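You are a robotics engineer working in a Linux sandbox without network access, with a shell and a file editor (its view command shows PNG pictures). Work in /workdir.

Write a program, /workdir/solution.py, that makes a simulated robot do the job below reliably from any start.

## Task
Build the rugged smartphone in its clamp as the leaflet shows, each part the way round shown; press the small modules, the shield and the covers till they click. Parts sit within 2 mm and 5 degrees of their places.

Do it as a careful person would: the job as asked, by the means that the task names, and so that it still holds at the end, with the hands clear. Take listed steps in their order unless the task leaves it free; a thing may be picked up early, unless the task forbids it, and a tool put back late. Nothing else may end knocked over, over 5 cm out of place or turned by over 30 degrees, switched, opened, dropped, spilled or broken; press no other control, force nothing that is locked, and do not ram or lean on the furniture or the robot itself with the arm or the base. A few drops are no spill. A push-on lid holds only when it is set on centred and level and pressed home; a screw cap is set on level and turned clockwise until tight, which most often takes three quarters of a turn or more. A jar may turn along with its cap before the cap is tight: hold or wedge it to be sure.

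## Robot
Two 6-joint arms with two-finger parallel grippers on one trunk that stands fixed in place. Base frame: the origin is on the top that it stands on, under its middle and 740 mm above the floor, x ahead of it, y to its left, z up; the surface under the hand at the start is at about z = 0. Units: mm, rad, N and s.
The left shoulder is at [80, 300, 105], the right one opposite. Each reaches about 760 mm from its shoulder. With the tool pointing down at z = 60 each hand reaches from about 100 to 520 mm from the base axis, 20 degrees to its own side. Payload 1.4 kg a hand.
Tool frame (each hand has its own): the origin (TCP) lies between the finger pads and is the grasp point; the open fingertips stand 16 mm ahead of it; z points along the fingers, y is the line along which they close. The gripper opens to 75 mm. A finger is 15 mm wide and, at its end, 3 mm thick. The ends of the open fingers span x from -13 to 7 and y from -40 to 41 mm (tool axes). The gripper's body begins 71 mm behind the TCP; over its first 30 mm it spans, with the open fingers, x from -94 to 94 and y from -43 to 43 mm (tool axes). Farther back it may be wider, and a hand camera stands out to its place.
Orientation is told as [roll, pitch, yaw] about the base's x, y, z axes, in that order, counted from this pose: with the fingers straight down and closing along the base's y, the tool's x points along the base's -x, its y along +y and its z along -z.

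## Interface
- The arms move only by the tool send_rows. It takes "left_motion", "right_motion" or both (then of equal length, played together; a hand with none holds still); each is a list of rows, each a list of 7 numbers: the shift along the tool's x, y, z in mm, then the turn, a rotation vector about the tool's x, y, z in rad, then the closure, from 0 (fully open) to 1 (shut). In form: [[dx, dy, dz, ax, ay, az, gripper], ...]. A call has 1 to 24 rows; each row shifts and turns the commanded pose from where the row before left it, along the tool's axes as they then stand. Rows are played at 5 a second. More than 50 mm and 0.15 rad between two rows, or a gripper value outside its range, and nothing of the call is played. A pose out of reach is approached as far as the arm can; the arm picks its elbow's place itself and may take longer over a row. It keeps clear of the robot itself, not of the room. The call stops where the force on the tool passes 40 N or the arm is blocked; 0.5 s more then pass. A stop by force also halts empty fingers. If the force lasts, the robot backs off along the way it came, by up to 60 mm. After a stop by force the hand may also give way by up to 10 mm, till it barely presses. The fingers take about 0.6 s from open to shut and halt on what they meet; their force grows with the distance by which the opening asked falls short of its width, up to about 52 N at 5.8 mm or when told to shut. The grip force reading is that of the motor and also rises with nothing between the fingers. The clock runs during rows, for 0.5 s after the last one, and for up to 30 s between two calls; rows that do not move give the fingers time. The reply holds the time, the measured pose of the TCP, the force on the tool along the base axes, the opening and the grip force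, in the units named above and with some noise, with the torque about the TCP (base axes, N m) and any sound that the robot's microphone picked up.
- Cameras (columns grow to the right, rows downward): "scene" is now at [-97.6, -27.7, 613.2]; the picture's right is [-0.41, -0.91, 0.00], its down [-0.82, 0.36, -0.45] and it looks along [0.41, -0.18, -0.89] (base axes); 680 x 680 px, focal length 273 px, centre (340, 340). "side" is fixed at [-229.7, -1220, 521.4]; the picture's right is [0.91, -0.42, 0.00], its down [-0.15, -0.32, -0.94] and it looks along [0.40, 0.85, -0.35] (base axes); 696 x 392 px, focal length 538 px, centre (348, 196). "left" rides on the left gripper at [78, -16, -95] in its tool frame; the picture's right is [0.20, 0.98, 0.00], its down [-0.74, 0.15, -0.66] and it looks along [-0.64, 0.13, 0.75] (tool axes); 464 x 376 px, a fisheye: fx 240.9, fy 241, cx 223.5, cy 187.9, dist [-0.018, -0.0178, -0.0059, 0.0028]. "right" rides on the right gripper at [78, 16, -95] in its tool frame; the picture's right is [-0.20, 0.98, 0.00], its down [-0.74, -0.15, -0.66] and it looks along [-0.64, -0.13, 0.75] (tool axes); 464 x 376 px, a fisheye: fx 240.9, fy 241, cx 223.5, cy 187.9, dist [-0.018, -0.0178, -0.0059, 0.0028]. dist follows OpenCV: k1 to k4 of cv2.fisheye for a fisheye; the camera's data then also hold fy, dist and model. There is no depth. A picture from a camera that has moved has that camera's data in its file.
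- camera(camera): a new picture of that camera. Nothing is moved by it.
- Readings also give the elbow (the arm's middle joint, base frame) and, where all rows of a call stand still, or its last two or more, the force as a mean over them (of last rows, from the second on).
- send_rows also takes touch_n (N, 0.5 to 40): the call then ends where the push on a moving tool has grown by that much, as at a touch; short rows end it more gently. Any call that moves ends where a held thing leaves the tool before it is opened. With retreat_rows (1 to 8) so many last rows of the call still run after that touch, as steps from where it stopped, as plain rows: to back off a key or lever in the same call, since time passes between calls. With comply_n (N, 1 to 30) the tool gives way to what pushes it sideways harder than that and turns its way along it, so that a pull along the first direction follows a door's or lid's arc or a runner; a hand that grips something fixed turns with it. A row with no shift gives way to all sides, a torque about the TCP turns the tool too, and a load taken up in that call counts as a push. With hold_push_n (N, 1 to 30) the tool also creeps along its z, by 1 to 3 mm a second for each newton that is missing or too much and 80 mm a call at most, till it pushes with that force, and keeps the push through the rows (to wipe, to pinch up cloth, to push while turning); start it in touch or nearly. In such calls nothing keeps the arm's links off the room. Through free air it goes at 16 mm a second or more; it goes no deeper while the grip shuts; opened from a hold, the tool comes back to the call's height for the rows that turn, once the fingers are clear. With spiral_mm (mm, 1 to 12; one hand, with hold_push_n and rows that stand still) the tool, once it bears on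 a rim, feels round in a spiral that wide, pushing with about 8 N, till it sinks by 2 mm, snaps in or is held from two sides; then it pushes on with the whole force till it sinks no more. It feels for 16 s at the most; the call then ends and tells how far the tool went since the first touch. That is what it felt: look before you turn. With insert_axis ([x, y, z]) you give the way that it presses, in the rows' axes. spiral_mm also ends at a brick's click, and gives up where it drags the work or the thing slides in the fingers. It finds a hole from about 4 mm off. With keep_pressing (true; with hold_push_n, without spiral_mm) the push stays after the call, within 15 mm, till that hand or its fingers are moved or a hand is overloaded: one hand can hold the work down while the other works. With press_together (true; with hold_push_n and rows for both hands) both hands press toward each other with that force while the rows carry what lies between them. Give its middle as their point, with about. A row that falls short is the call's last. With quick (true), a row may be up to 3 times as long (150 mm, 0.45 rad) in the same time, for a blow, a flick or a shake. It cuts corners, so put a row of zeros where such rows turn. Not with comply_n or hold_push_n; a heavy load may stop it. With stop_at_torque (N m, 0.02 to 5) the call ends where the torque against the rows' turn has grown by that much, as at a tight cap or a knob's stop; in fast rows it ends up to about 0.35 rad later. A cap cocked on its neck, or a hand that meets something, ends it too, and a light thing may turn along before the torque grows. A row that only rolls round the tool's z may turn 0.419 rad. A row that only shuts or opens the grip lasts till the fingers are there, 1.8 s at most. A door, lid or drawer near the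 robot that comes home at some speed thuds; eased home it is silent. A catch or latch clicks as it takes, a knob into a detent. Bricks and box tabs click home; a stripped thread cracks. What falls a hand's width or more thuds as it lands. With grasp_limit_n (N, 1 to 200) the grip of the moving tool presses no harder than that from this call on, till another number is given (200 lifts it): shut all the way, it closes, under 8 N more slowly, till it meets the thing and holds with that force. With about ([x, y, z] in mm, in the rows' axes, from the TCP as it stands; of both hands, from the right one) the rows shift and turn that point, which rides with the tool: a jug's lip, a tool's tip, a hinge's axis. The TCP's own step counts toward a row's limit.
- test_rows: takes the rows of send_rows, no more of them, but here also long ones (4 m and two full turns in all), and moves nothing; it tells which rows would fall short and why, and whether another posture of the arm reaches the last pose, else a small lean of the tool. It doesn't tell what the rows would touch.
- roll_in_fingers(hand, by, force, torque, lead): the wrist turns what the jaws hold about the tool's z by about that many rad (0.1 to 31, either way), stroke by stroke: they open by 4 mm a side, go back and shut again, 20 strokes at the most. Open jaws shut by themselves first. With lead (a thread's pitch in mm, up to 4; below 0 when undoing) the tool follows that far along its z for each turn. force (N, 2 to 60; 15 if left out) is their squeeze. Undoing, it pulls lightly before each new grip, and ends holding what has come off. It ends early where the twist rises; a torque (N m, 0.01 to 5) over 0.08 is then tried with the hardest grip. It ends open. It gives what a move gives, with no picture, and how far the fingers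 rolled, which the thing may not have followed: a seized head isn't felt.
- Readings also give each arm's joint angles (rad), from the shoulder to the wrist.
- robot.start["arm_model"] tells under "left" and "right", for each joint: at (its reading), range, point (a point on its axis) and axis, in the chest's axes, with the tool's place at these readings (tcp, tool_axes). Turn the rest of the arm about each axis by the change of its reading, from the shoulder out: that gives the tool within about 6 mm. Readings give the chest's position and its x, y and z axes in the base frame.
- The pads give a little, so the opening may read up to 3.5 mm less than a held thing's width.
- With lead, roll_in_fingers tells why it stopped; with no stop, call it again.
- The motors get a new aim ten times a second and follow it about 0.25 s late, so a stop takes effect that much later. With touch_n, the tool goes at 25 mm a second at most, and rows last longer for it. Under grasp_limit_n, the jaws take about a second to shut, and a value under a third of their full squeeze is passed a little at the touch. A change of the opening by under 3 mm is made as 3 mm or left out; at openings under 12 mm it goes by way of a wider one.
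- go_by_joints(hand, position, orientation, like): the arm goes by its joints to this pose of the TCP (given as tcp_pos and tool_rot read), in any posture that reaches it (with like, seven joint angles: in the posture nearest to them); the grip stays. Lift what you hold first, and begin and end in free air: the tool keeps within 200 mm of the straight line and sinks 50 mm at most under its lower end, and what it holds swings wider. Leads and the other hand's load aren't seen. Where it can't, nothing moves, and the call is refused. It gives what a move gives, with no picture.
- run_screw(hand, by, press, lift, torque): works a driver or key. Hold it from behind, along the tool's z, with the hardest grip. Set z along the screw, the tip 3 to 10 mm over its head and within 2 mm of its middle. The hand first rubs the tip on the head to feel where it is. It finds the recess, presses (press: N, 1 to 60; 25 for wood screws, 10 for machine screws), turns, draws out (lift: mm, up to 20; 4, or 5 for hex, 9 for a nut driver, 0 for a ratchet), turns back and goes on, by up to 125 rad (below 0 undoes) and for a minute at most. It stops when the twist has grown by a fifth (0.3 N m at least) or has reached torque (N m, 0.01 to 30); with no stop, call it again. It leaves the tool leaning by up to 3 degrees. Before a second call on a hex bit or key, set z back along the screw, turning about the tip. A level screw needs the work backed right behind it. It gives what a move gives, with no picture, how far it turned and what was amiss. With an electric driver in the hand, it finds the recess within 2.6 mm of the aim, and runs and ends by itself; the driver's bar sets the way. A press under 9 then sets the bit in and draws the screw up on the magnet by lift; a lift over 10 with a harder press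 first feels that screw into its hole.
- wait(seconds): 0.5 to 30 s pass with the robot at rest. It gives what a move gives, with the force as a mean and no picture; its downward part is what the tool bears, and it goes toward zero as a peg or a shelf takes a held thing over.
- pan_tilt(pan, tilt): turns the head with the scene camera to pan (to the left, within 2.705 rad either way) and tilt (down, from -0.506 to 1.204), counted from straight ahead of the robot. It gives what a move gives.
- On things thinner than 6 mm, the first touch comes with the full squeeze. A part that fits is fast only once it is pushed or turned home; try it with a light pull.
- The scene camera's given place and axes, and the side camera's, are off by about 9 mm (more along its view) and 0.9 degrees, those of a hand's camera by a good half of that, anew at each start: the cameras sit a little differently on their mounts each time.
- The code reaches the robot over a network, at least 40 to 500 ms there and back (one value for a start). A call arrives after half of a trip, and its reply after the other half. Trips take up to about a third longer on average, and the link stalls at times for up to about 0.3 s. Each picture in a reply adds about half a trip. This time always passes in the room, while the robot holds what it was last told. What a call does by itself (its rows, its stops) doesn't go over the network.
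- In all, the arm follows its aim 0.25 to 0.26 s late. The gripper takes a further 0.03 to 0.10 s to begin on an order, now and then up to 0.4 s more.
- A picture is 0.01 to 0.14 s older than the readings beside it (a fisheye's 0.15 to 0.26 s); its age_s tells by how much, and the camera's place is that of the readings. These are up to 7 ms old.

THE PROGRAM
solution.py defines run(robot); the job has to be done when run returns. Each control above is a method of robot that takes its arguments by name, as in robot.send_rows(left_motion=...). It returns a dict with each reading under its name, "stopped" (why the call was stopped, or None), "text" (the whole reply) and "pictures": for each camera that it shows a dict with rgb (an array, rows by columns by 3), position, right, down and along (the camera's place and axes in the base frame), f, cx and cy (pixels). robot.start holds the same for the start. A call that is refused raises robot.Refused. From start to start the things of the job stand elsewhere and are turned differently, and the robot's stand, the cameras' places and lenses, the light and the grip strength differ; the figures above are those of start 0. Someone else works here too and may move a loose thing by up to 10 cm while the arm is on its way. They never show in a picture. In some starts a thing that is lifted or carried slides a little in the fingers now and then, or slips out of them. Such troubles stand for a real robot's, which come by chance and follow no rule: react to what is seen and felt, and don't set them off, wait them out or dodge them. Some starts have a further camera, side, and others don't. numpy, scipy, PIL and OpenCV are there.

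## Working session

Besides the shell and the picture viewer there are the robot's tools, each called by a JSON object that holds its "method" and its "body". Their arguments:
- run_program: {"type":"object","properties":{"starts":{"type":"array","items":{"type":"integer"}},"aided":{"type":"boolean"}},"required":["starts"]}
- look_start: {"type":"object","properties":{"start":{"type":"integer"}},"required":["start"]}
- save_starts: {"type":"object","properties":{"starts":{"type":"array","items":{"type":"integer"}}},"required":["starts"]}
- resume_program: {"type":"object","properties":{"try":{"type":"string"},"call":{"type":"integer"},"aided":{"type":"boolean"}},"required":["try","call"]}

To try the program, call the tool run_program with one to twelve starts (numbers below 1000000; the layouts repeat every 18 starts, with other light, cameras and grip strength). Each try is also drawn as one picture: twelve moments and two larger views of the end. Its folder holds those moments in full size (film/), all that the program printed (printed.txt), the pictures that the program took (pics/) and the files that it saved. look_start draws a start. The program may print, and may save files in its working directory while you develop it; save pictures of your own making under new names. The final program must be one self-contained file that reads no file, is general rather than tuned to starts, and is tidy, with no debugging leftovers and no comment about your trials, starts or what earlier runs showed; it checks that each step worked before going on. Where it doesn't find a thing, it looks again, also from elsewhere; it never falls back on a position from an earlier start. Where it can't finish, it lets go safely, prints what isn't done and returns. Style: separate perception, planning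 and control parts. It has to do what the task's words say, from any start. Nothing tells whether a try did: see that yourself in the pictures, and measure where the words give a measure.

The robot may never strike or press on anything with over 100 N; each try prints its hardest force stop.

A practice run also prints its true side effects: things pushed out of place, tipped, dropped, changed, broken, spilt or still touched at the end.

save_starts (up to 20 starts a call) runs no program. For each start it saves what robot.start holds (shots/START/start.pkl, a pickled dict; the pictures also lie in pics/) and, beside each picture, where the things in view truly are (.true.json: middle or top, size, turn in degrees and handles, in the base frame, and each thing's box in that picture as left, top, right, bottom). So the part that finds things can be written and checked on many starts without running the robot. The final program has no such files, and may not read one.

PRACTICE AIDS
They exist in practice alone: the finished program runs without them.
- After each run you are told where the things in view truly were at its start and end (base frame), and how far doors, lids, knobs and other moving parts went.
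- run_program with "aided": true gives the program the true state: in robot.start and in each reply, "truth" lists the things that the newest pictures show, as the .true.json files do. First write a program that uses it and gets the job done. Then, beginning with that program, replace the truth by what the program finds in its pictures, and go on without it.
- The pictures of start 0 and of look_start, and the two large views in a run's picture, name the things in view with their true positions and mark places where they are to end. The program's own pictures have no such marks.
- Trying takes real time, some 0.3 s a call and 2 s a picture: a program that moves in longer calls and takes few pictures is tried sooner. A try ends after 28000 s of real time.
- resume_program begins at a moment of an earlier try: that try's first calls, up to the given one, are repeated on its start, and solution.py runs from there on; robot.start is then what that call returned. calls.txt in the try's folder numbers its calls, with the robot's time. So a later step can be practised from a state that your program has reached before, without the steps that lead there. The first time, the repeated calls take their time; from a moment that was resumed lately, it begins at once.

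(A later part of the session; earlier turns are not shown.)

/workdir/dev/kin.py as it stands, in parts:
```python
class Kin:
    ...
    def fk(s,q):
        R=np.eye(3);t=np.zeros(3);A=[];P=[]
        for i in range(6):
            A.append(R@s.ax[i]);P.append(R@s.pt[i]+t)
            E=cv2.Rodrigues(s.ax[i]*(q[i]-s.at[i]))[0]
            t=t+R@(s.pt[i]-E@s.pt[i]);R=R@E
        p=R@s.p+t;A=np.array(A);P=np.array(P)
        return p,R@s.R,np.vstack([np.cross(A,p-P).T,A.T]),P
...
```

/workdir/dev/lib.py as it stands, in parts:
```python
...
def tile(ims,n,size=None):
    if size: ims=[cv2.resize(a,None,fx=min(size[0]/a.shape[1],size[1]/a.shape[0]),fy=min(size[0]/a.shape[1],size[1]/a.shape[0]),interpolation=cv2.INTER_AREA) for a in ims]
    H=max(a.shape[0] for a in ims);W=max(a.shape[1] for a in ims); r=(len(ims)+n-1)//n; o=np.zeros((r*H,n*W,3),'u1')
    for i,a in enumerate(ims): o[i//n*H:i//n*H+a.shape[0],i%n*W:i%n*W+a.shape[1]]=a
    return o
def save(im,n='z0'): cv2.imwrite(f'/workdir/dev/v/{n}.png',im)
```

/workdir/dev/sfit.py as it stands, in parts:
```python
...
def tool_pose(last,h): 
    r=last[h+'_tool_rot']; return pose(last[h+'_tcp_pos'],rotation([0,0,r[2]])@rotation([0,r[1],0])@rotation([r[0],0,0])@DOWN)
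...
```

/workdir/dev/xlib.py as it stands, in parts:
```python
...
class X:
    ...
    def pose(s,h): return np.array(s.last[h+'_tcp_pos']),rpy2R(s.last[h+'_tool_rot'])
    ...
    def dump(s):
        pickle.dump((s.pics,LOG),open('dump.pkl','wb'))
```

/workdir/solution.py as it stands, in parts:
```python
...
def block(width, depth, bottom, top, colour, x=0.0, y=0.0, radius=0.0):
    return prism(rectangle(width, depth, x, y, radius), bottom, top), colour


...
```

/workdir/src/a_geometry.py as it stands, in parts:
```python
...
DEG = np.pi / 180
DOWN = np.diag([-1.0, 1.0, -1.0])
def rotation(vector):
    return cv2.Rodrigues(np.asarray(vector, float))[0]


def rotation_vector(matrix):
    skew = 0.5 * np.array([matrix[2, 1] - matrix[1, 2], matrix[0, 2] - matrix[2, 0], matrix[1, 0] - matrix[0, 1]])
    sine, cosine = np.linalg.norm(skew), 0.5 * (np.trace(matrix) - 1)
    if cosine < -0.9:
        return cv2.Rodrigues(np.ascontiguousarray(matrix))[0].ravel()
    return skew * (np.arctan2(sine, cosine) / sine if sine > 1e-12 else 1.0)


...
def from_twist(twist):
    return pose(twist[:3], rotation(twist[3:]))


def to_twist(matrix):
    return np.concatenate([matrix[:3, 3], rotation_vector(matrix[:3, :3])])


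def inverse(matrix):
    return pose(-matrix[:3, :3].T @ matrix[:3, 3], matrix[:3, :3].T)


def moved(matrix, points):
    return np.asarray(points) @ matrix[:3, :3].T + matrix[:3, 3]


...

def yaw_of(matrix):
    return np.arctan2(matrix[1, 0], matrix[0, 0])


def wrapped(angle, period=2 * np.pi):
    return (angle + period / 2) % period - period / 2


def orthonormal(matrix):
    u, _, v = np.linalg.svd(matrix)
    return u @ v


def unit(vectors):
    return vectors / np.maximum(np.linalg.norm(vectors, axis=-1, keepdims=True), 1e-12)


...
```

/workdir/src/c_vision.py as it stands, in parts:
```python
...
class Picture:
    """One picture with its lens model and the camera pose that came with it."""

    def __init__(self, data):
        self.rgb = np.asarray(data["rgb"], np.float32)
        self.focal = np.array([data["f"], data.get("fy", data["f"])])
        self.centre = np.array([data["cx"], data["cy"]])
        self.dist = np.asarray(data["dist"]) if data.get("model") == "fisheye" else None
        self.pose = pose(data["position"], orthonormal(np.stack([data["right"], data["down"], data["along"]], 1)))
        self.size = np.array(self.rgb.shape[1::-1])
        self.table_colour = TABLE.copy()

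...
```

View /workdir/start0/pics/000_scene.png

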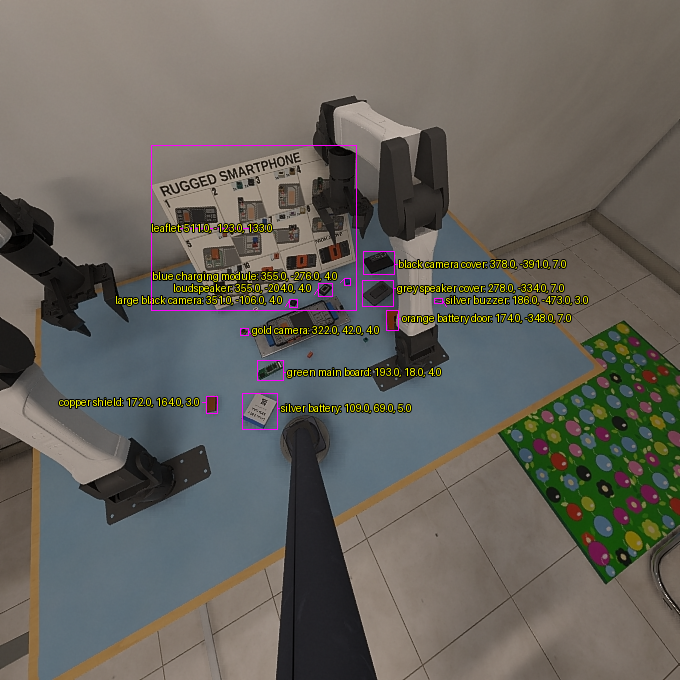

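View /workdir/start0/pics/000_right.png

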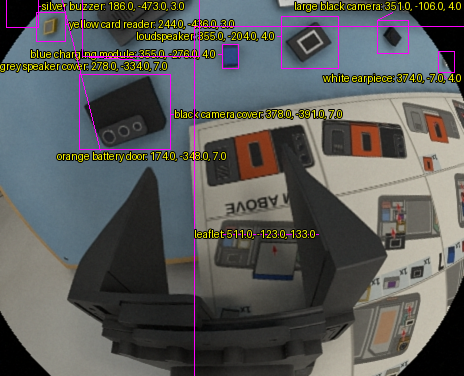

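```bash
cd /workdir && cat > dev/t.py <<'E'
exec(open('dev/lib.py').read());exec(open('dev/xlib.py').read());exec(open('dev/kin.py').read());exec(open('dev/sfit.py').read())
np.set_printoptions(precision=3)
P,st=pickle.load(open('runs/006_start1/start.pkl','rb')); pics,L=pickle.load(open('runs/006_start1/dump.pkl','rb'))
print(st['arm_model']['right']); print(st.keys())
print({k:v for k,v in pics[8][2]['pictures']['right'].items() if k!='rgb'}); print(pics[8][3])
k=Kin(st,'right')
for tag,h,r,last in pics[:22]:
    T=tool_pose(last,h); C=Picture(r['pictures'][h]).pose; q=np.array(last[h+'_joint angles'])[[0,1,3,4,5,6]]; p,R,_,_=k.fk(q)
    M=inverse(T)@C; M2=inverse(pose(p,R))@C
    print(M[:3,3],np.degrees(rotation_vector(M[:3,:3])),M2[:3,3],T[:3,3]-p)
E
OMP_NUM_THREADS=1 python dev/t.py
```

```text
{'at': [0.00576, 0.46059, 0.0, 1.27898, 1.43257, 1.56748, 0.00681], 'range': [[-2.58309, 3.01942], [-1.53589, 2.05949], [0.0, 0.0], [0.03491, 3.05433], [-1.53589, 1.53589], [0.03491, 3.10669], [-2.05949, 2.05949]], 'point': [[60.0, -300.0, -40.9], [80.0, -299.9, 0.0], [80.0, -299.9, 0.0], [197.3, -299.2, 236.5], [448.9, -297.8, 254.5], [486.2, -297.6, 179.4], [445.6, -297.7, 145.3]], 'axis': [[0.0, 0.0, 1.0], [-0.0057, 1.0, 0.0], [0.0, 0.0, 0.0], [-0.0057, 1.0, 0.0], [-0.0057, 1.0, 0.0], [-0.9995, -0.0057, 0.0304], [-0.0304, 0.0031, -0.9995]], 'slides': [False, False, False, False, False, False, False], 'tcp': [397.6, -297.2, 15.7], 'tool_axes': [[-0.9995, 0.0011, 0.0305], [0.0012, 1.0, 0.0031], [-0.0304, 0.0031, -0.9995]]}
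dict_keys(['stopped', 'text', 't', 'left_tcp_pos', 'left_tool_rot', 'left_contact_force', 'left_torque', 'left_finger_gap', 'left_grip_force', 'left_joint angles', 'left_elbow', 'right_tcp_pos', 'right_tool_rot', 'right_contact_force', 'right_torque', 'right_finger_gap', 'right_grip_force', 'right_joint angles', 'right_elbow', 'chest position', 'chest axes', 'head pan, tilt', 'truth', 'pictures', 'arm_model'])
{'position': array([331.3, -83.8, 166.6]), 'right': array([-0.905, -0.419,  0.068]), 'down': array([-0.27 ,  0.692,  0.67 ]), 'along': array([-0.327,  0.588, -0.74 ]), 'f': 240.9, 'cx': 223.5, 'cy': 187.9, 'fy': 241.0, 'dist': array([-0.018, -0.018, -0.006,  0.003]), 'model': 'fisheye', 'age_s': 0.203}
{'stopped': None, 'text': "t: 21.4\nleft_tcp_pos: [397.0, 296.8, 113.5]\nleft_tool_rot: [-0.005, 0.023, -0.002]\nleft_contact_force: [-0.4, 0.8, 0.0]\nleft_mean force: [0.02, -0.12, -0.05]\nleft_torque: [0.03, -0.03, -0.04]\nleft_finger_gap: 74.9\nleft_grip_force: 0.1\nleft_joint angles: [0.005, 0.449, 0.0, 1.325, 1.393, 1.566, 0.003]\nleft_elbow: [193.9, 299.0, 342.9]\nright_tcp_pos: [292.4, -11.8, 72.7]\nright_tool_rot: [0.063, -0.033, 2.206]\nright_contact_force: [0.8, 0.8, -0.5]\nright_mean force: [-0.46, -0.31, -0.65]\nright_torque: [-0.01, -0.01, -0.04]\nright_finger_gap: 74.9\nright_grip_force: 0.0\nright_joint angles: [0.981, 0.489, 0.0, 1.419, 1.283, 1.518, -1.227]\nright_elbow: [140.0, -180.9, 338.0]\nright joints allow a turn about the tool's z of: [3.491, -0.698]\nchest position: [0.0, 0.1, 104.9]\nchest axes: [[1.0, 0.0, 0.0], [0.0, 1.0, 0.0], [0.0, 0.0, 1.0]]\nhead pan, tilt: [-0.026, 1.124]", 't': 21.4, 'left_tcp_pos': [397.0, 296.8, 113.5], 'left_tool_rot': [-0.005, 0.023, -0.002], 'left_contact_force': [-0.4, 0.8, 0.0], 'left_mean force': [0.02, -0.12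, -0.05], 'left_torque': [0.03, -0.03, -0.04], 'left_finger_gap': 74.9, 'left_grip_force': 0.1, 'left_joint angles': [0.005, 0.449, 0.0, 1.325, 1.393, 1.566, 0.003], 'left_elbow': [193.9, 299.0, 342.9], 'right_tcp_pos': [292.4, -11.8, 72.7], 'right_tool_rot': [0.063, -0.033, 2.206], 'right_contact_force': [0.8, 0.8, -0.5], 'right_mean force': [-0.46, -0.31, -0.65], 'right_torque': [-0.01, -0.01, -0.04], 'right_finger_gap': 74.9, 'right_grip_force': 0.0, 'right_joint angles': [0.981, 0.489, 0.0, 1.419, 1.283, 1.518, -1.227], 'right_elbow': [140.0, -180.9, 338.0], "right joints allow a turn about the tool's z of": [3.491, -0.698], 'chest position': [0.0, 0.1, 104.9], 'chest axes': [[1.0, 0.0, 0.0], [0.0, 1.0, 0.0], [0.0, 0.0, 1.0]], 'head pan, tilt': [-0.026, 1.124], 'truth': [{'name': 'green main board', 'centre': [128.0, 168.0, 4.0], 'size': [24.0, 62.0, 7.0], 'yaw': 86.0, 'tilt': 0, 'foot_top_z': [0.0, 7.0]}, {'name': 'silver battery', 'centre': [303.0, 325.0, 5.0], 'size': [54.0, 64.0, 9.0], 'yaw': 86.0, 'tilt': 0, 'foot_top_z': [0.0, 9.0]}, {'name': 'large black camera', 'centre': [377.0, 208.0, 4.0], 'size': [16.0, 16.0, 9.0], 'yaw': -62.0, 'tilt': 0, 'foot_top_z': [0.0, 9.0]}, {'name': 'gold camera', 'centre': [219.0, 167.0, 4.0], 'size': [13.0, 13.0, 9.0], 'yaw': 7.0, 'tilt': 0, 'foot_top_z': [0.0, 9.0]}, {'name': 'small teal camera', 'centre': [385.0, 63.0, 4.0], 'size': [10.0, 10.0, 9.0], 'yaw': 86.0, 'tilt': 0, 'foot_top_z': [0.0, 9.0]}, {'name': 'white earpiece', 'centre': [298.0, 137.0, 4.0], 'size': [12.0, 9.0, 7.0], 'yaw': 38.0, 'tilt': 0, 'foot_top_z': [0.0, 7.0]}, {'name': 'loudspeaker', 'centre': [179.0, 75.0, 4.0], 'size': [36.0, 24.0, 8.0], 'yaw': 15.0, 'tilt': 0, 'foot_top_z': [0.0, 8.0]}, {'name': 'blue charging module', 'centre': [272.0, -253.0, 4.0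], 'size': [13.0, 22.0, 7.0], 'yaw': -155.0, 'tilt': 0, 'foot_top_z': [0.0, 7.0]}, {'name': 'yellow card reader', 'centre': [220.0, -312.0, 3.0], 'size': [16.0, 16.0, 7.0], 'yaw': -167.0, 'tilt': 0, 'foot_top_z': [0.0, 7.0]}, {'name': 'silver buzzer', 'centre': [170.0, -59.0, 3.0], 'size': [20.0, 10.0, 7.0], 'yaw': 61.0, 'tilt': 0, 'foot_top_z': [0.0, 7.0]}, {'name': 'red headphone jack', 'centre': [359.0, 23.0, 4.0], 'size': [15.0, 8.0, 7.0], 'yaw': 16.0, 'tilt': 0, 'foot_top_z': [0.0, 7.0]}, {'name': 'black camera cover', 'centre': [311.0, -165.0, 7.0], 'size': [56.0, 78.0, 14.0], 'yaw': 8.0, 'tilt': 0, 'foot_top_z': [0.0, 14.0]}, {'name': 'grey speaker cover', 'centre': [324.0, -372.0, 7.0], 'size': [50.0, 78.0, 14.0], 'yaw': 87.0, 'tilt': 0, 'foot_top_z': [0.0, 14.0]}, {'name': 'orange battery door', 'centre': [187.0, -231.0, 7.0], 'size': [58.0, 78.0, 14.0], 'yaw': 131.0, 'tilt': 0, 'foot_top_z': [0.0, 14.0]}, {'name': 'copper shield', 'centre': [199.0, 293.0, 3.0], 'size': [21.0, 35.0, 6.0], 'yaw': 34.0, 'tilt': 0, 'foot_top_z': [0.0, 6.0]}, {'name': 'leaflet', 'centre': [524.0, 0.0, 133.0], 'size': [420.0, 193.0, 265.0], 'yaw': -90.0, 'tilt': 0, 'foot_top_z': [0.0, 265.0]}]}
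[ 78.787  15.583 -95.603] [-29.439 -36.2    96.759] [ 78.717  15.577 -95.767] [ 0.095 -0.05   0.192]
[ 78.879  15.882 -95.444] [-29.526 -36.264  96.759] [ 78.454  15.677 -95.523] [ 0.465 -0.165  0.102]
[ 78.879  15.982 -95.544] [-29.518 -36.264  96.773] [ 78.454  15.677 -95.523] [ 0.465 -0.265  0.002]
[ 78.879  15.982 -95.444] [-29.509 -36.258  96.779] [ 78.553  15.676 -95.422] [ 0.365 -0.265  0.002]
[ 78.879  15.982 -95.444] [-29.499 -36.254  96.782] [ 78.553  15.676 -95.422] [ 0.365 -0.265  0.002]
[ 78.879  15.882 -95.444] [-29.493 -36.247  96.783] [ 78.653  15.576 -95.422] [ 0.265 -0.265  0.002]
[ 78.879  15.982 -95.544] [-29.484 -36.243  96.786] [ 78.653  15.576 -95.422] [ 0.265 -0.365 -0.098]
[ 77.582  17.391 -95.624] [-29.544 -36.277  96.84 ] [ 77.763  17.176 -95.678] [ 0.267 -0.174 -0.243]
[ 77.895  17.462 -95.613] [-29.472 -36.245  96.78 ] [ 77.979  17.084 -95.961] [0.439 0.217 0.338]
[ 78.295  16.929 -95.656] [-29.53  -36.264  96.773] [ 78.059  16.843 -95.907] [0.182 0.205 0.427]
[ 78.408  14.994 -95.817] [-29.534 -36.245  96.795] [ 78.216  15.024 -96.059] [ 0.189 -0.     0.291]
[ 78.343  17.054 -95.869] [-29.427 -36.241  96.85 ] [ 78.33  17.06 -95.82] [-0.136  0.017 -0.054]
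[ 77.847  16.886 -96.156] [-29.522 -36.211  96.825] [ 78.032  16.815 -96.046] [ 0.144 -0.179 -0.163]
[ 78.785  15.922 -95.694] [-29.574 -36.254  96.744] [ 78.693  15.738 -95.876] [ 0.021 -0.478  0.046]
[ 78.607  15.667 -95.432] [-29.431 -36.238  96.774] [ 78.522  15.242 -95.333] [-0.063 -0.538 -0.085]
[ 78.896  15.753 -95.478] [-29.525 -36.303  96.813] [ 78.427  15.385 -96.004] [ 0.336 -0.371  0.372]
[ 77.946  16.866 -95.653] [-29.555 -36.237  96.799] [ 78.035  16.885 -95.823] [ 0.125 -0.206  0.066]
[ 78.465  16.964 -95.777] [-29.536 -36.278  96.846] [ 78.731  16.547 -95.867] [ 0.409 -0.459 -0.194]
[ 78.473  15.568 -96.152] [-29.505 -36.218  96.865] [ 78.335  15.708 -96.127] [0.17  0.016 0.097]
[ 77.703  15.326 -95.546] [-29.507 -36.28   96.809] [ 77.747  15.027 -95.589] [-0.322 -0.1   -0.016]
[ 78.498  15.254 -95.695] [-29.546 -36.275  96.765] [ 78.53   15.331 -95.608] [ 0.025  0.111 -0.076]
[ 77.693  17.16  -95.716] [-29.523 -36.178  96.764] [ 77.919  17.605 -95.852] [-0.111 -0.462 -0.019]
```

```bash
cd /workdir && python - <<'E'
s=open('src/a_geometry.py').read()
s=s.replace('''def yaw_of(matrix):''','''def screw(axis, point, angle):
    """The motion that turns everything about an axis through a point."""
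    turn = rotation(axis * angle)
    return pose(point - turn @ point, turn)


def adjoint(matrix):
    """Takes a twist given in the frame of a pose to the frame that the pose is given in."""
    turn, (x, y, z) = matrix[:3, :3], matrix[:3, 3]
    return np.block([[turn, np.array([[0, -z, y], [z, 0, -x], [-y, x, 0]]) @ turn], [np.zeros((3, 3)), turn]])


def yaw_of(matrix):''')
open('src/a_geometry.py','w').write(s)
E
cat > src/d_world.py <<'E'
# ======================================================================================
# Perception: where the hands and the things truly are
# ======================================================================================

HANDS = ("left", "right")
JOINTS = [0, 1, 3, 4, 5, 6]
LINK_WEIGHTS = np.array([13.7, 10.8, 7.8, 7.8])


def read_pose(reply, hand):
    roll, pitch, yaw = reply[hand + "_tool_rot"]
    axes = rotation((0, 0, yaw)) @ rotation((0, pitch, 0)) @ rotation((roll, 0, 0)) @ DOWN
    return pose(reply[hand + "_tcp_pos"], axes)


class Chain:
    """The six joints of an arm: a swivel, three joints in one plane, a wrist that swings sideways, and a roll."""

    def __init__(self, start, hand):
        model = start["arm_model"][hand]
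        chest = pose(start["chest position"], orthonormal(np.array(start["chest axes"]).T))
        self.rest, self.limits = np.array(model["at"])[JOINTS], np.array(model["range"])[JOINTS]
        self.points = moved(chest, np.array(model["point"])[JOINTS])
        self.axes = unit(np.array(model["axis"])[JOINTS]) @ chest[:3, :3].T
        self.tool = chest @ pose(model["tcp"], orthonormal(np.array(model["tool_axes"]).T))
        wrist = self.points[5] + self.axes[5] * (self.axes[5] @ (self.points[4] - self.points[5]))
        self.wrist_in_tool = moved(inverse(self.tool), wrist)
        self.heading = np.arctan2(*(wrist - self.points[0])[1::-1])
        self.plane = np.cross(self.axes[1], self.axes[0]) + 1j * self.axes[0]
        self.links = np.diff(np.vstack([self.points[1:4], wrist]), axis=0) @ self.plane
        self.across = np.cross(self.axes[4], self.axes[5])

    def forward(self, angles):
        """The tool's pose, and a point on each joint's axis and its direction."""
        motion, points, axes = np.eye(4), [], []
        for axis, point, angle in zip(self.axes, self.points, angles - self.rest):
            points.append(moved(motion, point))
            axes.append(motion[:3, :3] @ axis)
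            motion = motion @ screw(axis, point, angle)
        return motion @ self.tool, np.array(points), np.array(axes)

    def solve(self, tool):
        """Joint angles for a pose of the tool, whatever their limits; None if the arm is too short."""
        swivel = wrapped(np.arctan2(*(moved(tool, self.wrist_in_tool) - self.points[0])[1::-1]) - self.heading)
        tool = screw(self.axes[0], self.points[0], -swivel) @ tool
        turn = tool[:3, :3] @ self.tool[:3, :3].T
        pointing, normal = turn @ self.axes[5], self.axes[1]
        swing = (np.arcsin(np.clip(normal @ pointing, -1, 1)) - np.arcsin(normal @ self.axes[5])) * np.sign(normal @ self.across)
        swung = rotation(self.axes[4] * swing)
        pitch = -np.angle((pointing @ self.plane) / (swung @ self.axes[5] @ self.plane))
        rolled = (rotation(normal * pitch) @ swung).T @ turn @ self.axes[4]
        roll = np.arctan2(-rolled @ self.across, rolled @ self.axes[4])
        upper, fore, hand = self.links
        span = (moved(tool, self.wrist_in_tool) - self.points[1]) @ self.plane - hand * np.exp(-1j * pitch)
        bend = (abs(span) ** 2 - abs(upper) ** 2 - abs(fore) ** 2) / (2 * abs(upper * fore))
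        if abs(bend) > 1:
            return None
        elbow = np.arccos(bend) + np.angle(fore / upper)
        shoulder = -np.angle(span / (upper + fore * np.exp(-1j * elbow)))
        return self.rest + (swivel, shoulder, elbow, pitch - shoulder - elbow, swing, roll)

    def margin(self, angles):
        """How far the joints are from the nearest limit."""
        return -1.0 if angles is None else min((angles - self.limits[:, 0]).min(), (self.limits[:, 1] - angles).min())


class Posture:
    """An arm as its motors read it. direction tells for each joint which way it moved last."""

    def __init__(self, chain, tool, angles, direction):
        self.tool, self.angles, self.direction = tool, angles, direction
        _, self.points, self.axes = chain.forward(angles)
        centres = np.vstack([(self.points[1:4] + self.points[2:5]) / 2, self.points[5] + 50 * self.axes[5]])
        carried = np.arange(4) >= np.array([0, 0, 1, 2, 3, 3])[:, None]
        levers = np.einsum("jlc,jc->jl", centres - self.points[:, None], np.cross((0, 0, -1), self.axes))
        load = (levers * carried) @ LINK_WEIGHTS / 1000
        self.causes = np.stack([np.ones(6), load, direction, np.ones(6)])


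# What a joint's true angle has beyond its reading: an offset, a sag for each N m of load, a slack against
# the way it last moved, and a drift that changes from posture to posture. Expected values and their spreads:
JOINT_ERRORS = DEG * np.array([[0, 0, 0, 0, 0, 0], [0, 0.04, 0.04, 0.8, 1.0, 0], [-0.1, -0.05, 0, 0, 0, 0], [0] * 6])
JOINT_SPREADS = DEG * np.array([[2, 2, 2, 2.5, 2.5, 2.5], [0, 0.05, 0.08, 0.6, 0.8, 0.5],
                                [0.05, 0.05, 0.04, 0.04, 0.04, 0.04], [0.04, 0.04, 0.05, 0.1, 0.1, 0.1]])
DRIFT_RANGE = 0.6


class World:
    """A Kalman filter over the arms' errors, the cameras' mounts and the poses of all things.

    A frame is a pose in the base frame together with its twist's derivatives by the filter's states."""

    def __init__(self, start):
        self.values, self.slots, self.holder, self.covariance = {}, {}, {}, np.zeros((0, 0))
        self.chains = {hand: Chain(start, hand) for hand in HANDS}
        self.postures = {}
        for hand in HANDS:
            self.read(hand, start)
            mount = inverse(read_pose(start, hand)) @ Picture(start["pictures"][hand]).pose
            self.set((hand, "joints"), JOINT_ERRORS.copy(), JOINT_SPREADS.ravel())
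            self.set((hand, "stand"), np.eye(4), [0.7, 0.7, 0.7, 0.001, 0.001, 0.001])
            self.set((hand, "mount"), mount, [4, 4, 4, 0.01, 0.01, 0.01])
        self.set(("scene", "mount"), np.eye(4), [7, 7, 12, 0.015, 0.015, 0.015])

    def set(self, key, value, spread):
        """Give a state a new value, and forget what was known of it."""
        if key not in self.slots:
            self.slots[key] = slice(len(self.covariance), len(self.covariance) + len(spread))
            self.covariance = np.pad(self.covariance, (0, len(spread)))
        self.values[key], self.holder[key] = value, None
        self.covariance[self.slots[key]] = self.covariance[:, self.slots[key]] = 0
        self.loosen(key, spread)

    def loosen(self, key, spread):
        self.covariance[self.slots[key], self.slots[key]] += np.diag(np.square(spread))

    def read(self, hand, reply):
        """Take in an arm's newest readings."""
        tool, chain, before = read_pose(reply, hand), self.chains[hand], self.postures.get(hand)
        angles, direction = chain.solve(tool), np.zeros(6)
        if angles is None:
            angles = np.array(reply[hand + "_joint angles"])[JOINTS]
        if before:
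            step = angles - before.angles
            direction = np.clip(before.direction + np.sign(step) * np.maximum(np.abs(step) - 0.0004, 0) / 0.001, -1, 1)
            kept = np.ones(24)
            kept[18:] = np.exp(-(np.abs(step) + 0.3 * np.abs(step).max()) / DRIFT_RANGE)
            slot = self.slots[hand, "joints"]
            self.values[hand, "joints"] *= kept.reshape(4, 6)
            self.covariance[slot] *= kept[:, None]
            self.covariance[:, slot] *= kept
            self.loosen((hand, "joints"), JOINT_SPREADS.ravel() * np.sqrt(1 - kept ** 2))
        self.postures[hand] = Posture(chain, tool, angles, direction)

    def _fixed(self, matrix):
        return matrix, np.zeros((6, len(self.covariance)))

    def _extended(self, frame, key):
        result, derivatives = frame[0] @ self.values[key], frame[1].copy()
        derivatives[:, self.slots[key]] += adjoint(result)
        return result, derivatives

    def tool(self, hand, posture=None):
        posture = posture or self.postures[hand]
        motion, derivatives = self._extended(self._fixed(np.eye(4)), (hand, "stand"))
        errors, twists = (self.values[hand, "joints"] * posture.causes).sum(0), []
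        for axis, point, error in zip(posture.axes, posture.points, errors):
            direction = motion[:3, :3] @ axis
            twists.append(np.r_[np.cross(moved(motion, point), direction), direction])
            motion = motion @ screw(axis, point, error)
        derivatives[:, self.slots[hand, "joints"]] = np.tile(np.transpose(twists), 4) * posture.causes.ravel()
        return motion @ posture.tool, derivatives

    def camera(self, picture):
        carrier = self.tool(picture.camera) if picture.camera in HANDS else self._fixed(picture.pose)
        return self._extended(carrier, (picture.camera, "mount"))

    def thing(self, name):
        if name in HANDS:
            return self.tool(name)
        return self._extended(self.tool(self.holder[name]) if self.holder[name] else self._fixed(np.eye(4)), name)

    def where(self, name):
        return self.thing(name)[0]

    def seen_from(self, frame, name):
        """A thing's pose in a frame, and the derivatives of its own twist."""
        place, derivatives = self.thing(name)
        return inverse(frame[0]) @ place, adjoint(inverse(place)) @ (derivatives - frame[1])

    def expect(self, picture, name):
        """A thing's pose in a picture's camera frame, and its covariance."""
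        placement, derivatives = self.seen_from(self.camera(picture), name)
        return placement, derivatives @ self.covariance @ derivatives.T

    def hand_over(self, name, holder):
        """From now on the thing moves with this hand, or with none."""
        frame = self.tool(holder) if holder else self._fixed(np.eye(4))
        self.values[name], derivatives = self.seen_from(frame, name)
        change = np.eye(len(self.covariance))
        change[self.slots[name]] = derivatives
        self.covariance, self.holder[name] = change @ self.covariance @ change.T, holder

    def update(self, frame_of, name, found, information, pull, noise):
        """Take in the normal equations for a thing's twist from the pose found in a frame.

        noise is the covariance of the errors that those equations leave out."""
        damping = np.linalg.inv(np.eye(6) + information @ noise)
        information, pull, taken = damping @ information, damping @ pull, np.zeros(len(self.covariance))
        for _ in range(2):
            placement, derivatives = self.seen_from(frame_of(), name)
            shared = self.covariance @ derivatives.T
            gain = shared @ np.linalg.inv(np.eye(6) + information @ derivatives @ shared)
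            step = gain @ (pull - information @ (to_twist(inverse(found) @ placement) - derivatives @ taken)) - taken
            for key, slot in self.slots.items():
                if key[1] == "joints":
                    self.values[key] = self.values[key] + step[slot].reshape(4, 6)
                else:
                    self.values[key] = self.values[key] @ from_twist(step[slot])
            taken += step
        self.covariance -= gain @ information @ shared.T
        self.covariance = (self.covariance + self.covariance.T) / 2

    def reading_for(self, hand, target):
        """The pose that the motors would read with the tool truly at the target."""
        chain, reading = self.chains[hand], target
        for _ in range(3):
            angles = chain.solve(reading)
            if angles is None:
                break
            now = self.postures[hand]
            direction = np.clip(now.direction + (angles - now.angles) / 0.001, -1, 1)
            reading = reading @ inverse(self.tool(hand, Posture(chain, reading, angles, direction))[0]) @ target
        return reading
E
sed -i 's/    def __init__(self, data):\n        self.rgb/XX/' src/c_vision.py
python - <<'E'
s=open('/workdir/src/c_vision.py').read()
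s=s.replace('''    def __init__(self, data):
        self.rgb = np''','''    def __init__(self, data, camera=None):
        self.camera = camera
        self.rgb = np''')
open('/workdir/src/c_vision.py','w').write(s)
E
cat > dev/t3.py <<'E'
exec(open('dev/lib.py').read());exec(open('dev/shapes.py').read());exec(open('dev/sfit.py').read())
res=pickle.load(open('dev/ph3.pkl','rb'))
class Pc: pass
def go(verbose=True):
  E=[];mounts={};NL=0;V=[]
  for s in (1,6,13,17):
    P,st=pickle.load(open(f'runs/006_start{s}/start.pkl','rb')); _,L=DUMP[s]
    w=World(st); w.set('phone',P,[20,20,0.05,1e-4,1e-4,0.06]); R={r[3]['t']:r for r in res if r[0]==s}; n=dict(left=0,right=0)
    for h,rows,k,l in L:
        w.read(h,l); r=R.get(l['t'])
        if r is None: continue
        p=Pc(); p.camera=h; Z,S=w.expect(p,'phone'); e=to_twist(inverse(Z)@r[4]); n[h]+=1
        noise=np.diag(np.square([.05,.05,.05,.001,.001,.0005])); C=S+noise+np.linalg.inv(r[5]+np.eye(6)*1e-3); m=e@np.linalg.solve(C,e)
        tip=inverse(w.values[h,'mount'])[:3,3]; d=moved(inverse(Z),tip)-moved(inverse(r[4]),tip)
        if n[h]>8 and np.linalg.norm(Z[:3,3])<200: E.append(np.r_[d,e[3:]/DEG,m])
        NL+=min(m,40)+np.linalg.slogdet(C)[1]
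        if m<100: w.update(lambda:w.camera(p),'phone',r[4],r[5],np.zeros(6),noise)
    for h in HANDS:
        sl=w.slots[h,'mount']; mounts[s,h]=(w.values[h,'mount'],w.covariance[sl,sl]); V.append(w.values[h,'joints']/DEG)
        if verbose: print(s,h,n[h],w.values[h,'mount'][:3,3],np.sqrt(np.diag(w.covariance[sl,sl]))*[1,1,1,57,57,57],w.values[h,'joints'][0]/DEG,w.values[h,'stand'][:3,3])
  E=np.array(E)
  if verbose: print(len(E),E[:,:6].std(0),np.percentile(E[:,6],[50,90]),NL); print(np.mean(V,0)[1:3],np.std(V,0)[1:3],sep='\n')
  return NL,mounts,np.mean(V,0)
DUMP={s:(0,pickle.load(open(f'runs/006_start{s}/dump.pkl','rb'))[1]) for s in (1,6,13,17)}
if __name__=='__main__':
  P,st=pickle.load(open(f'runs/006_start1/start.pkl','rb')); c=Chain(st,'right')
  for h,rows,k,l in DUMP[1][1][20:50:6]: q=c.solve(read_pose(l,h)); print((q-np.array(l[h+'_joint angles'])[JOINTS])*1000,to_twist(inverse(c.forward(q)[0])@read_pose(l,h)))
  np.set_printoptions(precision=3)
  for i in range(3):
    NL,mounts,V=go(i==2); JOINT_ERRORS[1:3]=V[1:3]*DEG
  pickle.dump(mounts,open('dev/mounts.pkl','wb'))
E
export OMP_NUM_THREADS=1; time python dev/t3.py
```

```text
[ 0.14 -0.45 -1.04  0.27  0.19 -0.73] [-0.  0.  0. -0. -0. -0.]
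[-0.64 -0.08  0.77 -0.78  0.13  0.17] [-0.  0.  0. -0. -0. -0.]
[-1.88  0.18 -1.44  1.74 -1.6  -0.82] [-0. -0.  0. -0.  0.  0.]
[ 0.23  0.69 -1.25  1.03  1.47  0.91] [ 0.  0. -0.  0. -0.  0.]
[-0.53 -0.26  0.47  0.87  0.63  1.46] [ 0.   -0.    0.01 -0.   -0.   -0.  ]
1 left 26 [  78.753  -15.827 -103.728] [0.193 0.322 0.319 0.041 0.057 0.062] [-0.344  1.747  0.523  0.508  0.865  0.625] [0.009 0.116 1.416]
1 right 19 [ 77.041  12.256 -93.731] [1.134 0.45  0.459 0.047 0.348 0.403] [ 0.155  0.515  0.228 -0.152  1.227 -0.51 ] [-0.015 -0.119  0.034]
6 left 25 [ 80.783 -26.66  -99.057] [0.18  0.267 0.232 0.033 0.051 0.049] [ 0.139  0.051  0.442 -0.151  0.643 -0.072] [-0.017  0.254  3.19 ]
6 right 19 [ 80.033  17.467 -96.317] [1.164 0.47  0.467 0.048 0.351 0.399] [-0.316  0.498  0.332  1.038  0.944 -2.519] [ 0.084 -0.08  -0.041]
13 left 25 [ 71.769 -12.241 -99.573] [0.219 0.327 0.381 0.053 0.075 0.078] [-2.413  0.299  0.501 -1.361  2.187 -1.076] [0.119 2.291 6.082]
13 right 20 [ 70.722  12.329 -92.778] [1.074 0.407 0.393 0.043 0.348 0.398] [ 1.216 -0.111 -0.626 -1.948 -1.168  1.931] [-0.259 -2.396 -0.121]
17 left 23 [ 78.421 -10.528 -94.107] [0.262 0.448 0.463 0.058 0.089 0.087] [-0.024 -1.445  2.098 -2.981 -0.545 -1.45 ] [-0.22  -1.044 -3.461]
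17 right 23 [ 72.008  16.425 -91.697] [1.093 0.468 0.436 0.05  0.349 0.398] [-0.221  0.371  0.109 -0.161  0.22   2.361] [0.364 1.34  0.552]
38 [1.049 1.218 1.171 0.528 0.246 0.322] [20.129 95.054] -1908.387986666732
[[ 0.     0.085 -0.07   0.644 -0.06  -0.   ]
 [ 0.002 -0.059  0.004  0.008  0.004 -0.017]]
[[0.    0.075 0.085 1.206 0.986 0.   ]
 [0.116 0.058 0.037 0.021 0.058 0.027]]
real	0m1.492s
user	0m1.321s
sys	0m0.135s
```

```bash
cd /workdir && cat > dev/t.py <<'E'
exec(open('dev/lib.py').read())
P,st=pickle.load(open(f'runs/006_start1/start.pkl','rb')); L=pickle.load(open(f'runs/006_start1/dump.pkl','rb'))[1]
print(st['arm_model']['left']); c=Chain(st,'left')
for h,rows,k,l in L[-40::6]: q=c.solve(read_pose(l,h)); print(h,(q-np.array(l[h+'_joint angles'])[JOINTS])*1000,to_twist(inverse(c.forward(q)[0])@read_pose(l,h)))
res=pickle.load(open('dev/ph3.pkl','rb'))
print([(r[1][0],r[3]['t']) for r in res if r[0]==1])
print([(h[0],l['t']) for h,_,_,l in L])
E
python dev/t.py
```

```text
{'at': [0.00541, 0.4482, 0.0, 1.32383, 1.39207, 1.56539, 0.00436], 'range': [[-2.58309, 3.01942], [-1.53589, 2.05949], [0.0, 0.0], [0.03491, 3.05433], [-1.53589, 1.53589], [0.03491, 3.10669], [-2.05949, 2.05949]], 'point': [[60.0, 300.0, -40.9], [80.0, 299.9, 0.0], [80.0, 299.9, 0.0], [194.4, 299.2, 238.0], [446.4, 297.9, 247.8], [484.3, 297.7, 172.9], [444.0, 297.7, 138.5]], 'axis': [[0.0, 0.0, -1.0], [0.0055, 1.0, 0.0], [0.0, 0.0, 0.0], [0.0055, 1.0, 0.0], [0.0055, 1.0, 0.0], [0.9997, -0.0055, -0.0225], [0.0226, 0.0054, 0.9997]], 'slides': [False, False, False, False, False, False, False], 'tcp': [397.0, 297.0, 8.5], 'tool_axes': [[-0.9997, 0.0011, 0.0226], [0.001, 1.0, -0.0054], [-0.0226, -0.0054, -0.9997]]}
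left [-1726.85 -2096.37  1218.77  1103.49   205.81 -1729.01] [-190.65 -360.91   -2.82   -0.      0.      0.  ]
left [-1497.03 -1434.25   805.18   476.61  -248.77 -1485.37] [ 126.75 -307.77   13.88    0.      0.     -0.  ]
left [-2016.21 -2152.     653.45   951.    -354.17 -2044.42] [ -62.3  -319.79    2.3     0.     -0.      0.  ]
left [-775.96 -123.96   56.18  343.32  -35.59 -819.96] [-112.32   10.95   40.25   -0.     -0.      0.  ]
left [-2014.55 -1393.53   262.85  1108.71   -74.72 -2014.59] [-200.74   83.17    6.88   -0.     -0.      0.  ]
left [-331.25  -19.63   22.44   97.14   46.58 -342.3 ] [-61.55  43.25  20.93  -0.    -0.     0.  ]
left [-1554.   -1485.3    812.36   411.11    86.6  -1570.45] [-282.94  145.37  -56.47    0.      0.      0.  ]
[('r', 25.0), ('r', 29.2), ('r', 34.9), ('r', 37.3), ('r', 40.5), ('r', 43.3), ('r', 45.5), ('r', 50.3), ('r', 52.7), ('r', 56.3), ('r', 59.9), ('r', 62.3), ('r', 71.2), ('r', 73.5), ('r', 85.2), ('r', 88.8), ('r', 95.3), ('r', 98.1), ('r', 100.9), ('l', 121.9), ('l', 126.2), ('l', 129.2), ('l', 133.6), ('l', 139.0), ('l', 141.2), ('l', 147.3), ('l', 152.3), ('l', 156.6), ('l', 160.4), ('l', 163.7), ('l', 170.8), ('l', 175.6), ('l', 178.4), ('l', 183.0), ('l', 185.0), ('l', 187.3), ('l', 189.5), ('l', 191.8), ('l', 194.6), ('l', 196.6), ('l', 199.2), ('l', 202.2), ('l', 204.7), ('l', 207.9), ('l', 210.7)]
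[('r', 1.1), ('r', 1.9), ('r', 2.6), ('r', 3.6), ('r', 4.5), ('r', 5.6), ('r', 6.4), ('r', 7.4), ('r', 8.2), ('r', 9.2), ('r', 10.1), ('r', 11.3), ('r', 12.1), ('r', 13.3), ('r', 14.2), ('r', 18.4), ('r', 19.2), ('r', 20.6), ('r', 21.4), ('r', 24.2), ('r', 25.0), ('r', 28.4), ('r', 29.2), ('r', 34.0), ('r', 34.9), ('r', 36.5), ('r', 37.3), ('r', 39.7), ('r', 40.5), ('r', 42.5), ('r', 43.3), ('r', 44.7), ('r', 45.5), ('r', 49.5), ('r', 50.3), ('r', 51.9), ('r', 52.7), ('r', 55.6), ('r', 56.3), ('r', 59.2), ('r', 59.9), ('r', 61.6), ('r', 62.3), ('r', 67.2), ('r', 67.9), ('r', 70.4), ('r', 71.2), ('r', 72.8), ('r', 73.5), ('r', 76.2), ('r', 77.0), ('r', 78.4), ('r', 79.2), ('r', 80.8), ('r', 81.6), ('r', 84.4), ('r', 85.2), ('r', 88.0), ('r', 88.8), ('r', 92.3), ('r', 93.1), ('r', 94.5), ('r', 95.3), ('r', 97.3), ('r', 98.1), ('r', 100.2), ('r', 100.9), ('r', 103.5), ('r', 104.9), ('l', 105.9), ('l', 106.7), ('l', 107.4), ('l', 108.5), ('l', 109.2), ('l', 110.3), ('l', 111.0), ('l', 112.1), ('l', 112.9), ('l', 114.0), ('l', 114.7), ('l', 116.0), ('l', 116.7), ('l', 118.0), ('l', 118.7), ('l', 121.2), ('l', 121.9), ('l', 125.4), ('l', 126.2), ('l', 128.4), ('l', 129.2), ('l', 132.8), ('l', 133.6), ('l', 138.2), ('l', 139.0), ('l', 140.4), ('l', 141.2), ('l', 146.6), ('l', 147.3), ('l', 151.6), ('l', 152.3), ('l', 155.8), ('l', 156.6), ('l', 159.6), ('l', 160.4), ('l', 162.9), ('l', 163.7), ('l', 169.1), ('l', 170.1), ('l', 170.8), ('l', 174.9), ('l', 175.6), ('l', 177.7), ('l', 178.4), ('l', 182.3), ('l', 183.0), ('l', 184.3), ('l', 185.0), ('l', 186.5), ('l', 187.3), ('l', 188.7), ('l', 189.5), ('l', 191.0), ('l', 191.8), ('l', 193.8), ('l', 194.6), ('l', 195.8), ('l', 196.6), ('l', 198.4), ('l', 199.2), ('l', 201.4), ('l', 202.2), ('l', 203.9), ('l', 204.7), ('l', 207.2),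 ('l', 207.9), ('l', 210.0), ('l', 210.7), ('l', 213.2), ('l', 214.3)]
```

```bash
cd /workdir && python - <<'E'
s=open('src/d_world.py').read()
s=s.replace("self.plane = np.cross(self.axes[1], self.axes[0]) + 1j * self.axes[0]","self.plane = np.cross(self.axes[1], UP) + 1j * UP")
s=s.replace("""        swivel = wrapped(np.arctan2(*(moved(tool, self.wrist_in_tool) - self.points[0])[1::-1]) - self.heading)
""","""        heading = np.arctan2(*(moved(tool, self.wrist_in_tool) - self.points[0])[1::-1])
        swivel = wrapped(heading - self.heading) * np.sign(self.axes[0, 2])
""")
s=s.replace("np.cross((0, 0, -1), self.axes)","np.cross(-UP, self.axes)")
open('src/d_world.py','w').write(s)
s=open('src/a_geometry.py').read()
s=s.replace("DOWN = ","UP = np.array([0.0, 0.0, 1.0])\nDOWN = ")
open('src/a_geometry.py','w').write(s)
E
export OMP_NUM_THREADS=1; python dev/t3.py
```

```text
[ 0.14 -0.45 -1.04  0.27  0.19 -0.73] [-0.  0.  0. -0. -0. -0.]
[-0.64 -0.08  0.77 -0.78  0.13  0.17] [-0.  0.  0. -0. -0. -0.]
[-1.88  0.18 -1.44  1.74 -1.6  -0.82] [-0. -0.  0. -0.  0.  0.]
[ 0.23  0.69 -1.25  1.03  1.47  0.91] [ 0.  0. -0.  0. -0.  0.]
[-0.53 -0.26  0.47  0.87  0.63  1.46] [ 0.   -0.    0.01 -0.   -0.   -0.  ]
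1 left 26 [  79.225  -13.659 -101.02 ] [1.148 0.356 0.339 0.035 0.352 0.398] [-0.807 -0.327 -0.631 -0.053 -1.958  1.699] [0.029 1.881 0.531]
1 right 19 [ 77.015  12.234 -93.707] [1.134 0.449 0.459 0.047 0.348 0.403] [ 0.345  0.31  -0.038 -0.158  1.261 -0.585] [-0.057 -1.844  0.074]
6 left 25 [ 82.069 -20.081 -97.047] [1.178 0.356 0.345 0.035 0.345 0.401] [ 0.036 -0.28  -0.918  0.732  0.104  2.945] [-0.078 -0.104 -0.306]
6 right 19 [ 80.008  17.427 -96.494] [1.164 0.47  0.467 0.048 0.351 0.399] [-0.155  0.568 -0.246  1.016  0.937 -2.469] [0.06  0.21  0.082]
13 left 25 [ 71.734 -11.102 -89.892] [1.076 0.319 0.301 0.035 0.349 0.398] [-2.259 -0.674  0.107  2.223  1.206 -0.171] [0.087 0.035 0.049]
13 right 20 [ 70.693  12.325 -92.89 ] [1.073 0.407 0.394 0.043 0.348 0.398] [ 1.699  0.268 -1.401 -1.954 -1.204  2.042] [-0.156 -0.108  0.283]
17 left 23 [ 77.821 -12.247 -94.371] [1.125 0.442 0.402 0.043 0.344 0.398] [ 1.353 -0.647 -0.017 -2.838  2.386 -1.858] [-0.203 -0.724 -0.451]
17 right 23 [ 72.038  16.4   -91.715] [1.091 0.467 0.436 0.05  0.349 0.398] [-1.008  0.366 -0.399 -0.119  0.23   2.336] [0.19  0.828 0.484]
39 [0.606 0.732 0.532 0.462 0.172 0.136] [ 9.947 29.726] -3625.091688730003
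[[ 0.     0.035  0.099  0.653 -0.203  0.   ]
 [-0.1   -0.04  -0.003 -0.004 -0.054 -0.05 ]]
[[0.    0.024 0.057 0.345 0.728 0.   ]
 [0.026 0.015 0.018 0.018 0.03  0.023]]
```

```bash
cd /workdir && sed -i 's/self.points\[5\] + 50 \* self.axes\[5\]\])/0.7 * self.points[5] + 0.3 * tool[:3, 3]])/' src/d_world.py && cat > dev/t4.py <<'E'
__name__='x'
exec(open('dev/t3.py').read())
np.set_printoptions(precision=3)
for i in range(3):
    NL,mounts,V=go(0); JOINT_ERRORS[1:3]=V[1:3]*DEG
best=go(1)[0]
for rep in range(2):
  for r in range(4):
    for j in range(6):
        if JOINT_SPREADS[r,j]==0: continue
        for f in (1.5,1/1.5):
            JOINT_SPREADS[r,j]*=f; n=go(0)[0]
            if n<best-0.7: best=n; break
            JOINT_SPREADS[r,j]/=f
  NL,mounts,V=go(0); JOINT_ERRORS[1:3]=V[1:3]*DEG; best=go(0)[0]
print(JOINT_SPREADS/DEG); NL,mounts,V=go(1)
pickle.dump(mounts,open('dev/mounts.pkl','wb'))
E
export OMP_NUM_THREADS=1; time python dev/t4.py
```

```text
1 left 26 [  79.337  -13.677 -100.592] [1.149 0.383 0.352 0.035 0.351 0.398] [-0.796 -0.342 -0.93   0.066 -1.959  1.71 ] [0.029 1.908 0.839]
1 right 19 [ 77.104  12.245 -93.591] [1.135 0.445 0.424 0.047 0.348 0.404] [ 0.349  0.266 -0.182 -0.132  1.254 -0.589] [-0.069 -1.877  0.134]
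6 left 25 [ 82.188 -20.087 -96.587] [1.179 0.391 0.364 0.035 0.345 0.402] [ 0.054 -0.344 -1.049  0.883  0.11   2.953] [-0.082 -0.112 -0.074]
6 right 19 [ 80.091  17.436 -96.249] [1.166 0.463 0.431 0.047 0.351 0.399] [-0.157  0.504 -0.332  1.08   0.935 -2.455] [0.057 0.214 0.165]
13 left 25 [ 71.869 -11.116 -89.394] [1.077 0.347 0.313 0.035 0.349 0.399] [-2.249 -0.788 -0.112  2.391  1.221 -0.15 ] [0.088 0.031 0.277]
13 right 20 [ 70.868  12.284 -93.105] [1.076 0.404 0.363 0.043 0.347 0.399] [ 1.711  0.248 -1.48  -1.995 -1.204  2.056] [-0.159 -0.105  0.285]
17 left 23 [ 77.84  -12.243 -94.22 ] [1.125 0.483 0.428 0.042 0.343 0.399] [ 1.362 -0.673 -0.153 -2.808  2.384 -1.861] [-0.202 -0.728 -0.404]
17 right 23 [ 72.171  16.337 -91.608] [1.094 0.467 0.41  0.044 0.349 0.398] [-1.018  0.339 -0.522 -0.087  0.23   2.355] [0.182 0.841 0.517]
39 [0.61  0.738 0.542 0.441 0.164 0.132] [ 8.561 30.691] -3642.7938823767354
[[ 0.     0.039  0.124  0.462  0.776  0.332]
 [-0.1   -0.043 -0.003 -0.006 -0.039 -0.05 ]]
[[0.    0.026 0.058 0.198 0.323 0.069]
 [0.026 0.013 0.018 0.019 0.026 0.023]]
[[1.333 0.889 0.889 1.667 1.667 2.5  ]
 [0.    0.033 0.12  0.4   0.356 0.5  ]
 [0.022 0.022 0.018 0.018 0.018 0.027]
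 [0.09  0.09  0.05  0.1   0.225 0.15 ]]
1 left 26 [  79.285  -13.68  -101.281] [1.154 0.447 0.42  0.045 0.353 0.399] [-0.82  -0.26  -0.859 -0.031 -1.92   1.615] [0.021 1.728 0.807]
1 right 19 [ 77.018  12.345 -93.824] [1.139 0.503 0.492 0.061 0.349 0.405] [ 0.312  0.188 -0.162 -0.173  1.326 -0.602] [-0.055 -1.696  0.229]
6 left 25 [ 82.18  -19.968 -97.309] [1.187 0.465 0.442 0.047 0.346 0.403] [ 0.177 -0.355 -0.661  0.759  0.185  3.091] [-0.042  0.198 -0.052]
6 right 19 [ 80.016  17.419 -96.867] [1.169 0.546 0.519 0.063 0.352 0.4  ] [-0.019  0.478 -0.126  0.955  0.986 -2.293] [ 0.044 -0.141  0.226]
13 left 25 [ 71.687 -11.164 -90.245] [1.089 0.409 0.387 0.049 0.352 0.402] [-2.118 -0.725  0.012  2.229  1.267 -0.057] [0.116 0.304 0.461]
13 right 20 [ 70.744  12.466 -93.724] [1.084 0.476 0.448 0.059 0.35  0.401] [ 1.802  0.172 -1.037 -1.997 -1.093  2.064] [-0.153 -0.363  0.128]
17 left 23 [ 77.559 -12.298 -94.083] [1.133 0.547 0.507 0.062 0.346 0.401] [ 1.615 -0.83  -0.051 -2.736  2.534 -1.827] [-0.171 -0.229 -0.4  ]
17 right 23 [ 72.079  16.107 -91.676] [1.102 0.559 0.492 0.063 0.352 0.402] [-0.868  0.135 -0.144 -0.134  0.38   2.666] [0.134 0.321 0.69 ]
39 [0.601 0.723 0.561 0.446 0.176 0.137] [ 5.524 20.321] -3896.832051928994
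[[ 0.     0.038  0.103  0.385  0.84   0.414]
 [-0.096 -0.045 -0.004 -0.001 -0.038 -0.052]]
[[0.    0.021 0.054 0.152 0.115 0.04 ]
 [0.02  0.007 0.009 0.008 0.003 0.009]]
real	0m31.126s
user	0m30.858s
sys	0m0.256s
```

```bash
cd /workdir && python - <<'E'
s=open('src/d_world.py').read()
a=s.index('JOINT_ERRORS = '); b=s.index('DRIFT_RANGE = ')
s=s[:a]+'''JOINT_ERRORS = DEG * np.array([[0, 0, 0, 0, 0, 0], [0, 0.04, 0.1, 0.45, 0.85, 0.4],
                               [-0.1, -0.045, 0, 0, -0.04, -0.05], [0, 0, 0, 0, 0, 0]])
JOINT_SPREADS = DEG * np.array([[1.5, 1.2, 1.2, 2, 2, 2.5], [0, 0.03, 0.08, 0.3, 0.4, 0.3],
                                [0.03, 0.02, 0.02, 0.02, 0.02, 0.03], [0.07, 0.07, 0.05, 0.1, 0.18, 0.12]])
'''+s[b:]
open('src/d_world.py','w').write(s)
E
cat > dev/t.py <<'E'
exec(open('dev/lib.py').read());exec(open('dev/shapes.py').read());exec(open('dev/sfit.py').read())
pics,L=pickle.load(open('runs/006_start6/dump.pkl','rb')); ims=[]
for tag,h,r,l in pics:
    if tag=='finger' and h=='right' and round(l[h+'_finger_gap']) in (75,50,0,1,19,18) and len(ims)<4:
        a=r['pictures'][h]['rgb'][100:340,50:410]; a=(255*(a/255.)**0.55).astype('u1'); ims.append(cv2.resize(a[::-1,::-1,::-1],None,fx=2,fy=2,interpolation=cv2.INTER_CUBIC))
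save(tile(ims,2))
FP,fp=pickle.load(open('dev/fing2.pkl','rb')); print({k:round(v,2) for k,v in FP.items()}); M=pickle.load(open('dev/mounts.pkl','rb'))
for k in M: T=M[k][0]@fp[k]; print(k,T[:3,3],rotation_vector(T[:3,:3])/DEG)
E
python dev/t.py
```

```text
{'x0': np.float64(-0.35), 'z0': np.float64(12.38), 'w0': np.float64(5.04), 'o0': np.float64(6.94), 't0': np.float64(2.41), 'z1': np.float64(-2.34), 'w1': np.float64(14.03), 'o1': np.float64(7.81), 't1': np.float64(5.97), 'z2': -56, 'w2': np.float64(38.4), 'o2': np.float64(22.9), 't2': np.float64(26.39), 'i0': np.float64(-0.07), 'i2': np.float64(2.35), 'za': 15, 'wa': 2.5}
(1, 'left') [-0.78 -0.3   0.82] [-0.18 14.57 -0.02]
(1, 'right') [-1.64 -0.11  1.12] [ 0.3  14.94 -0.17]
(6, 'left') [-1.32  0.07  2.91] [-0.27 15.52 -0.1 ]
(6, 'right') [-1.62 -0.32  1.34] [ 0.68 15.2   0.2 ]
(13, 'left') [-1.41 -0.14  1.35] [-0.11 14.89 -0.07]
(13, 'right') [-1.93 -0.37  3.4 ] [ 0.34 15.21 -0.16]
(17, 'left') [-2.43 -0.64  0.8 ] [ 0.13 14.65 -0.6 ]
(17, 'right') [-2.01  0.1   2.64] [ 0.32 15.04  0.42]
```

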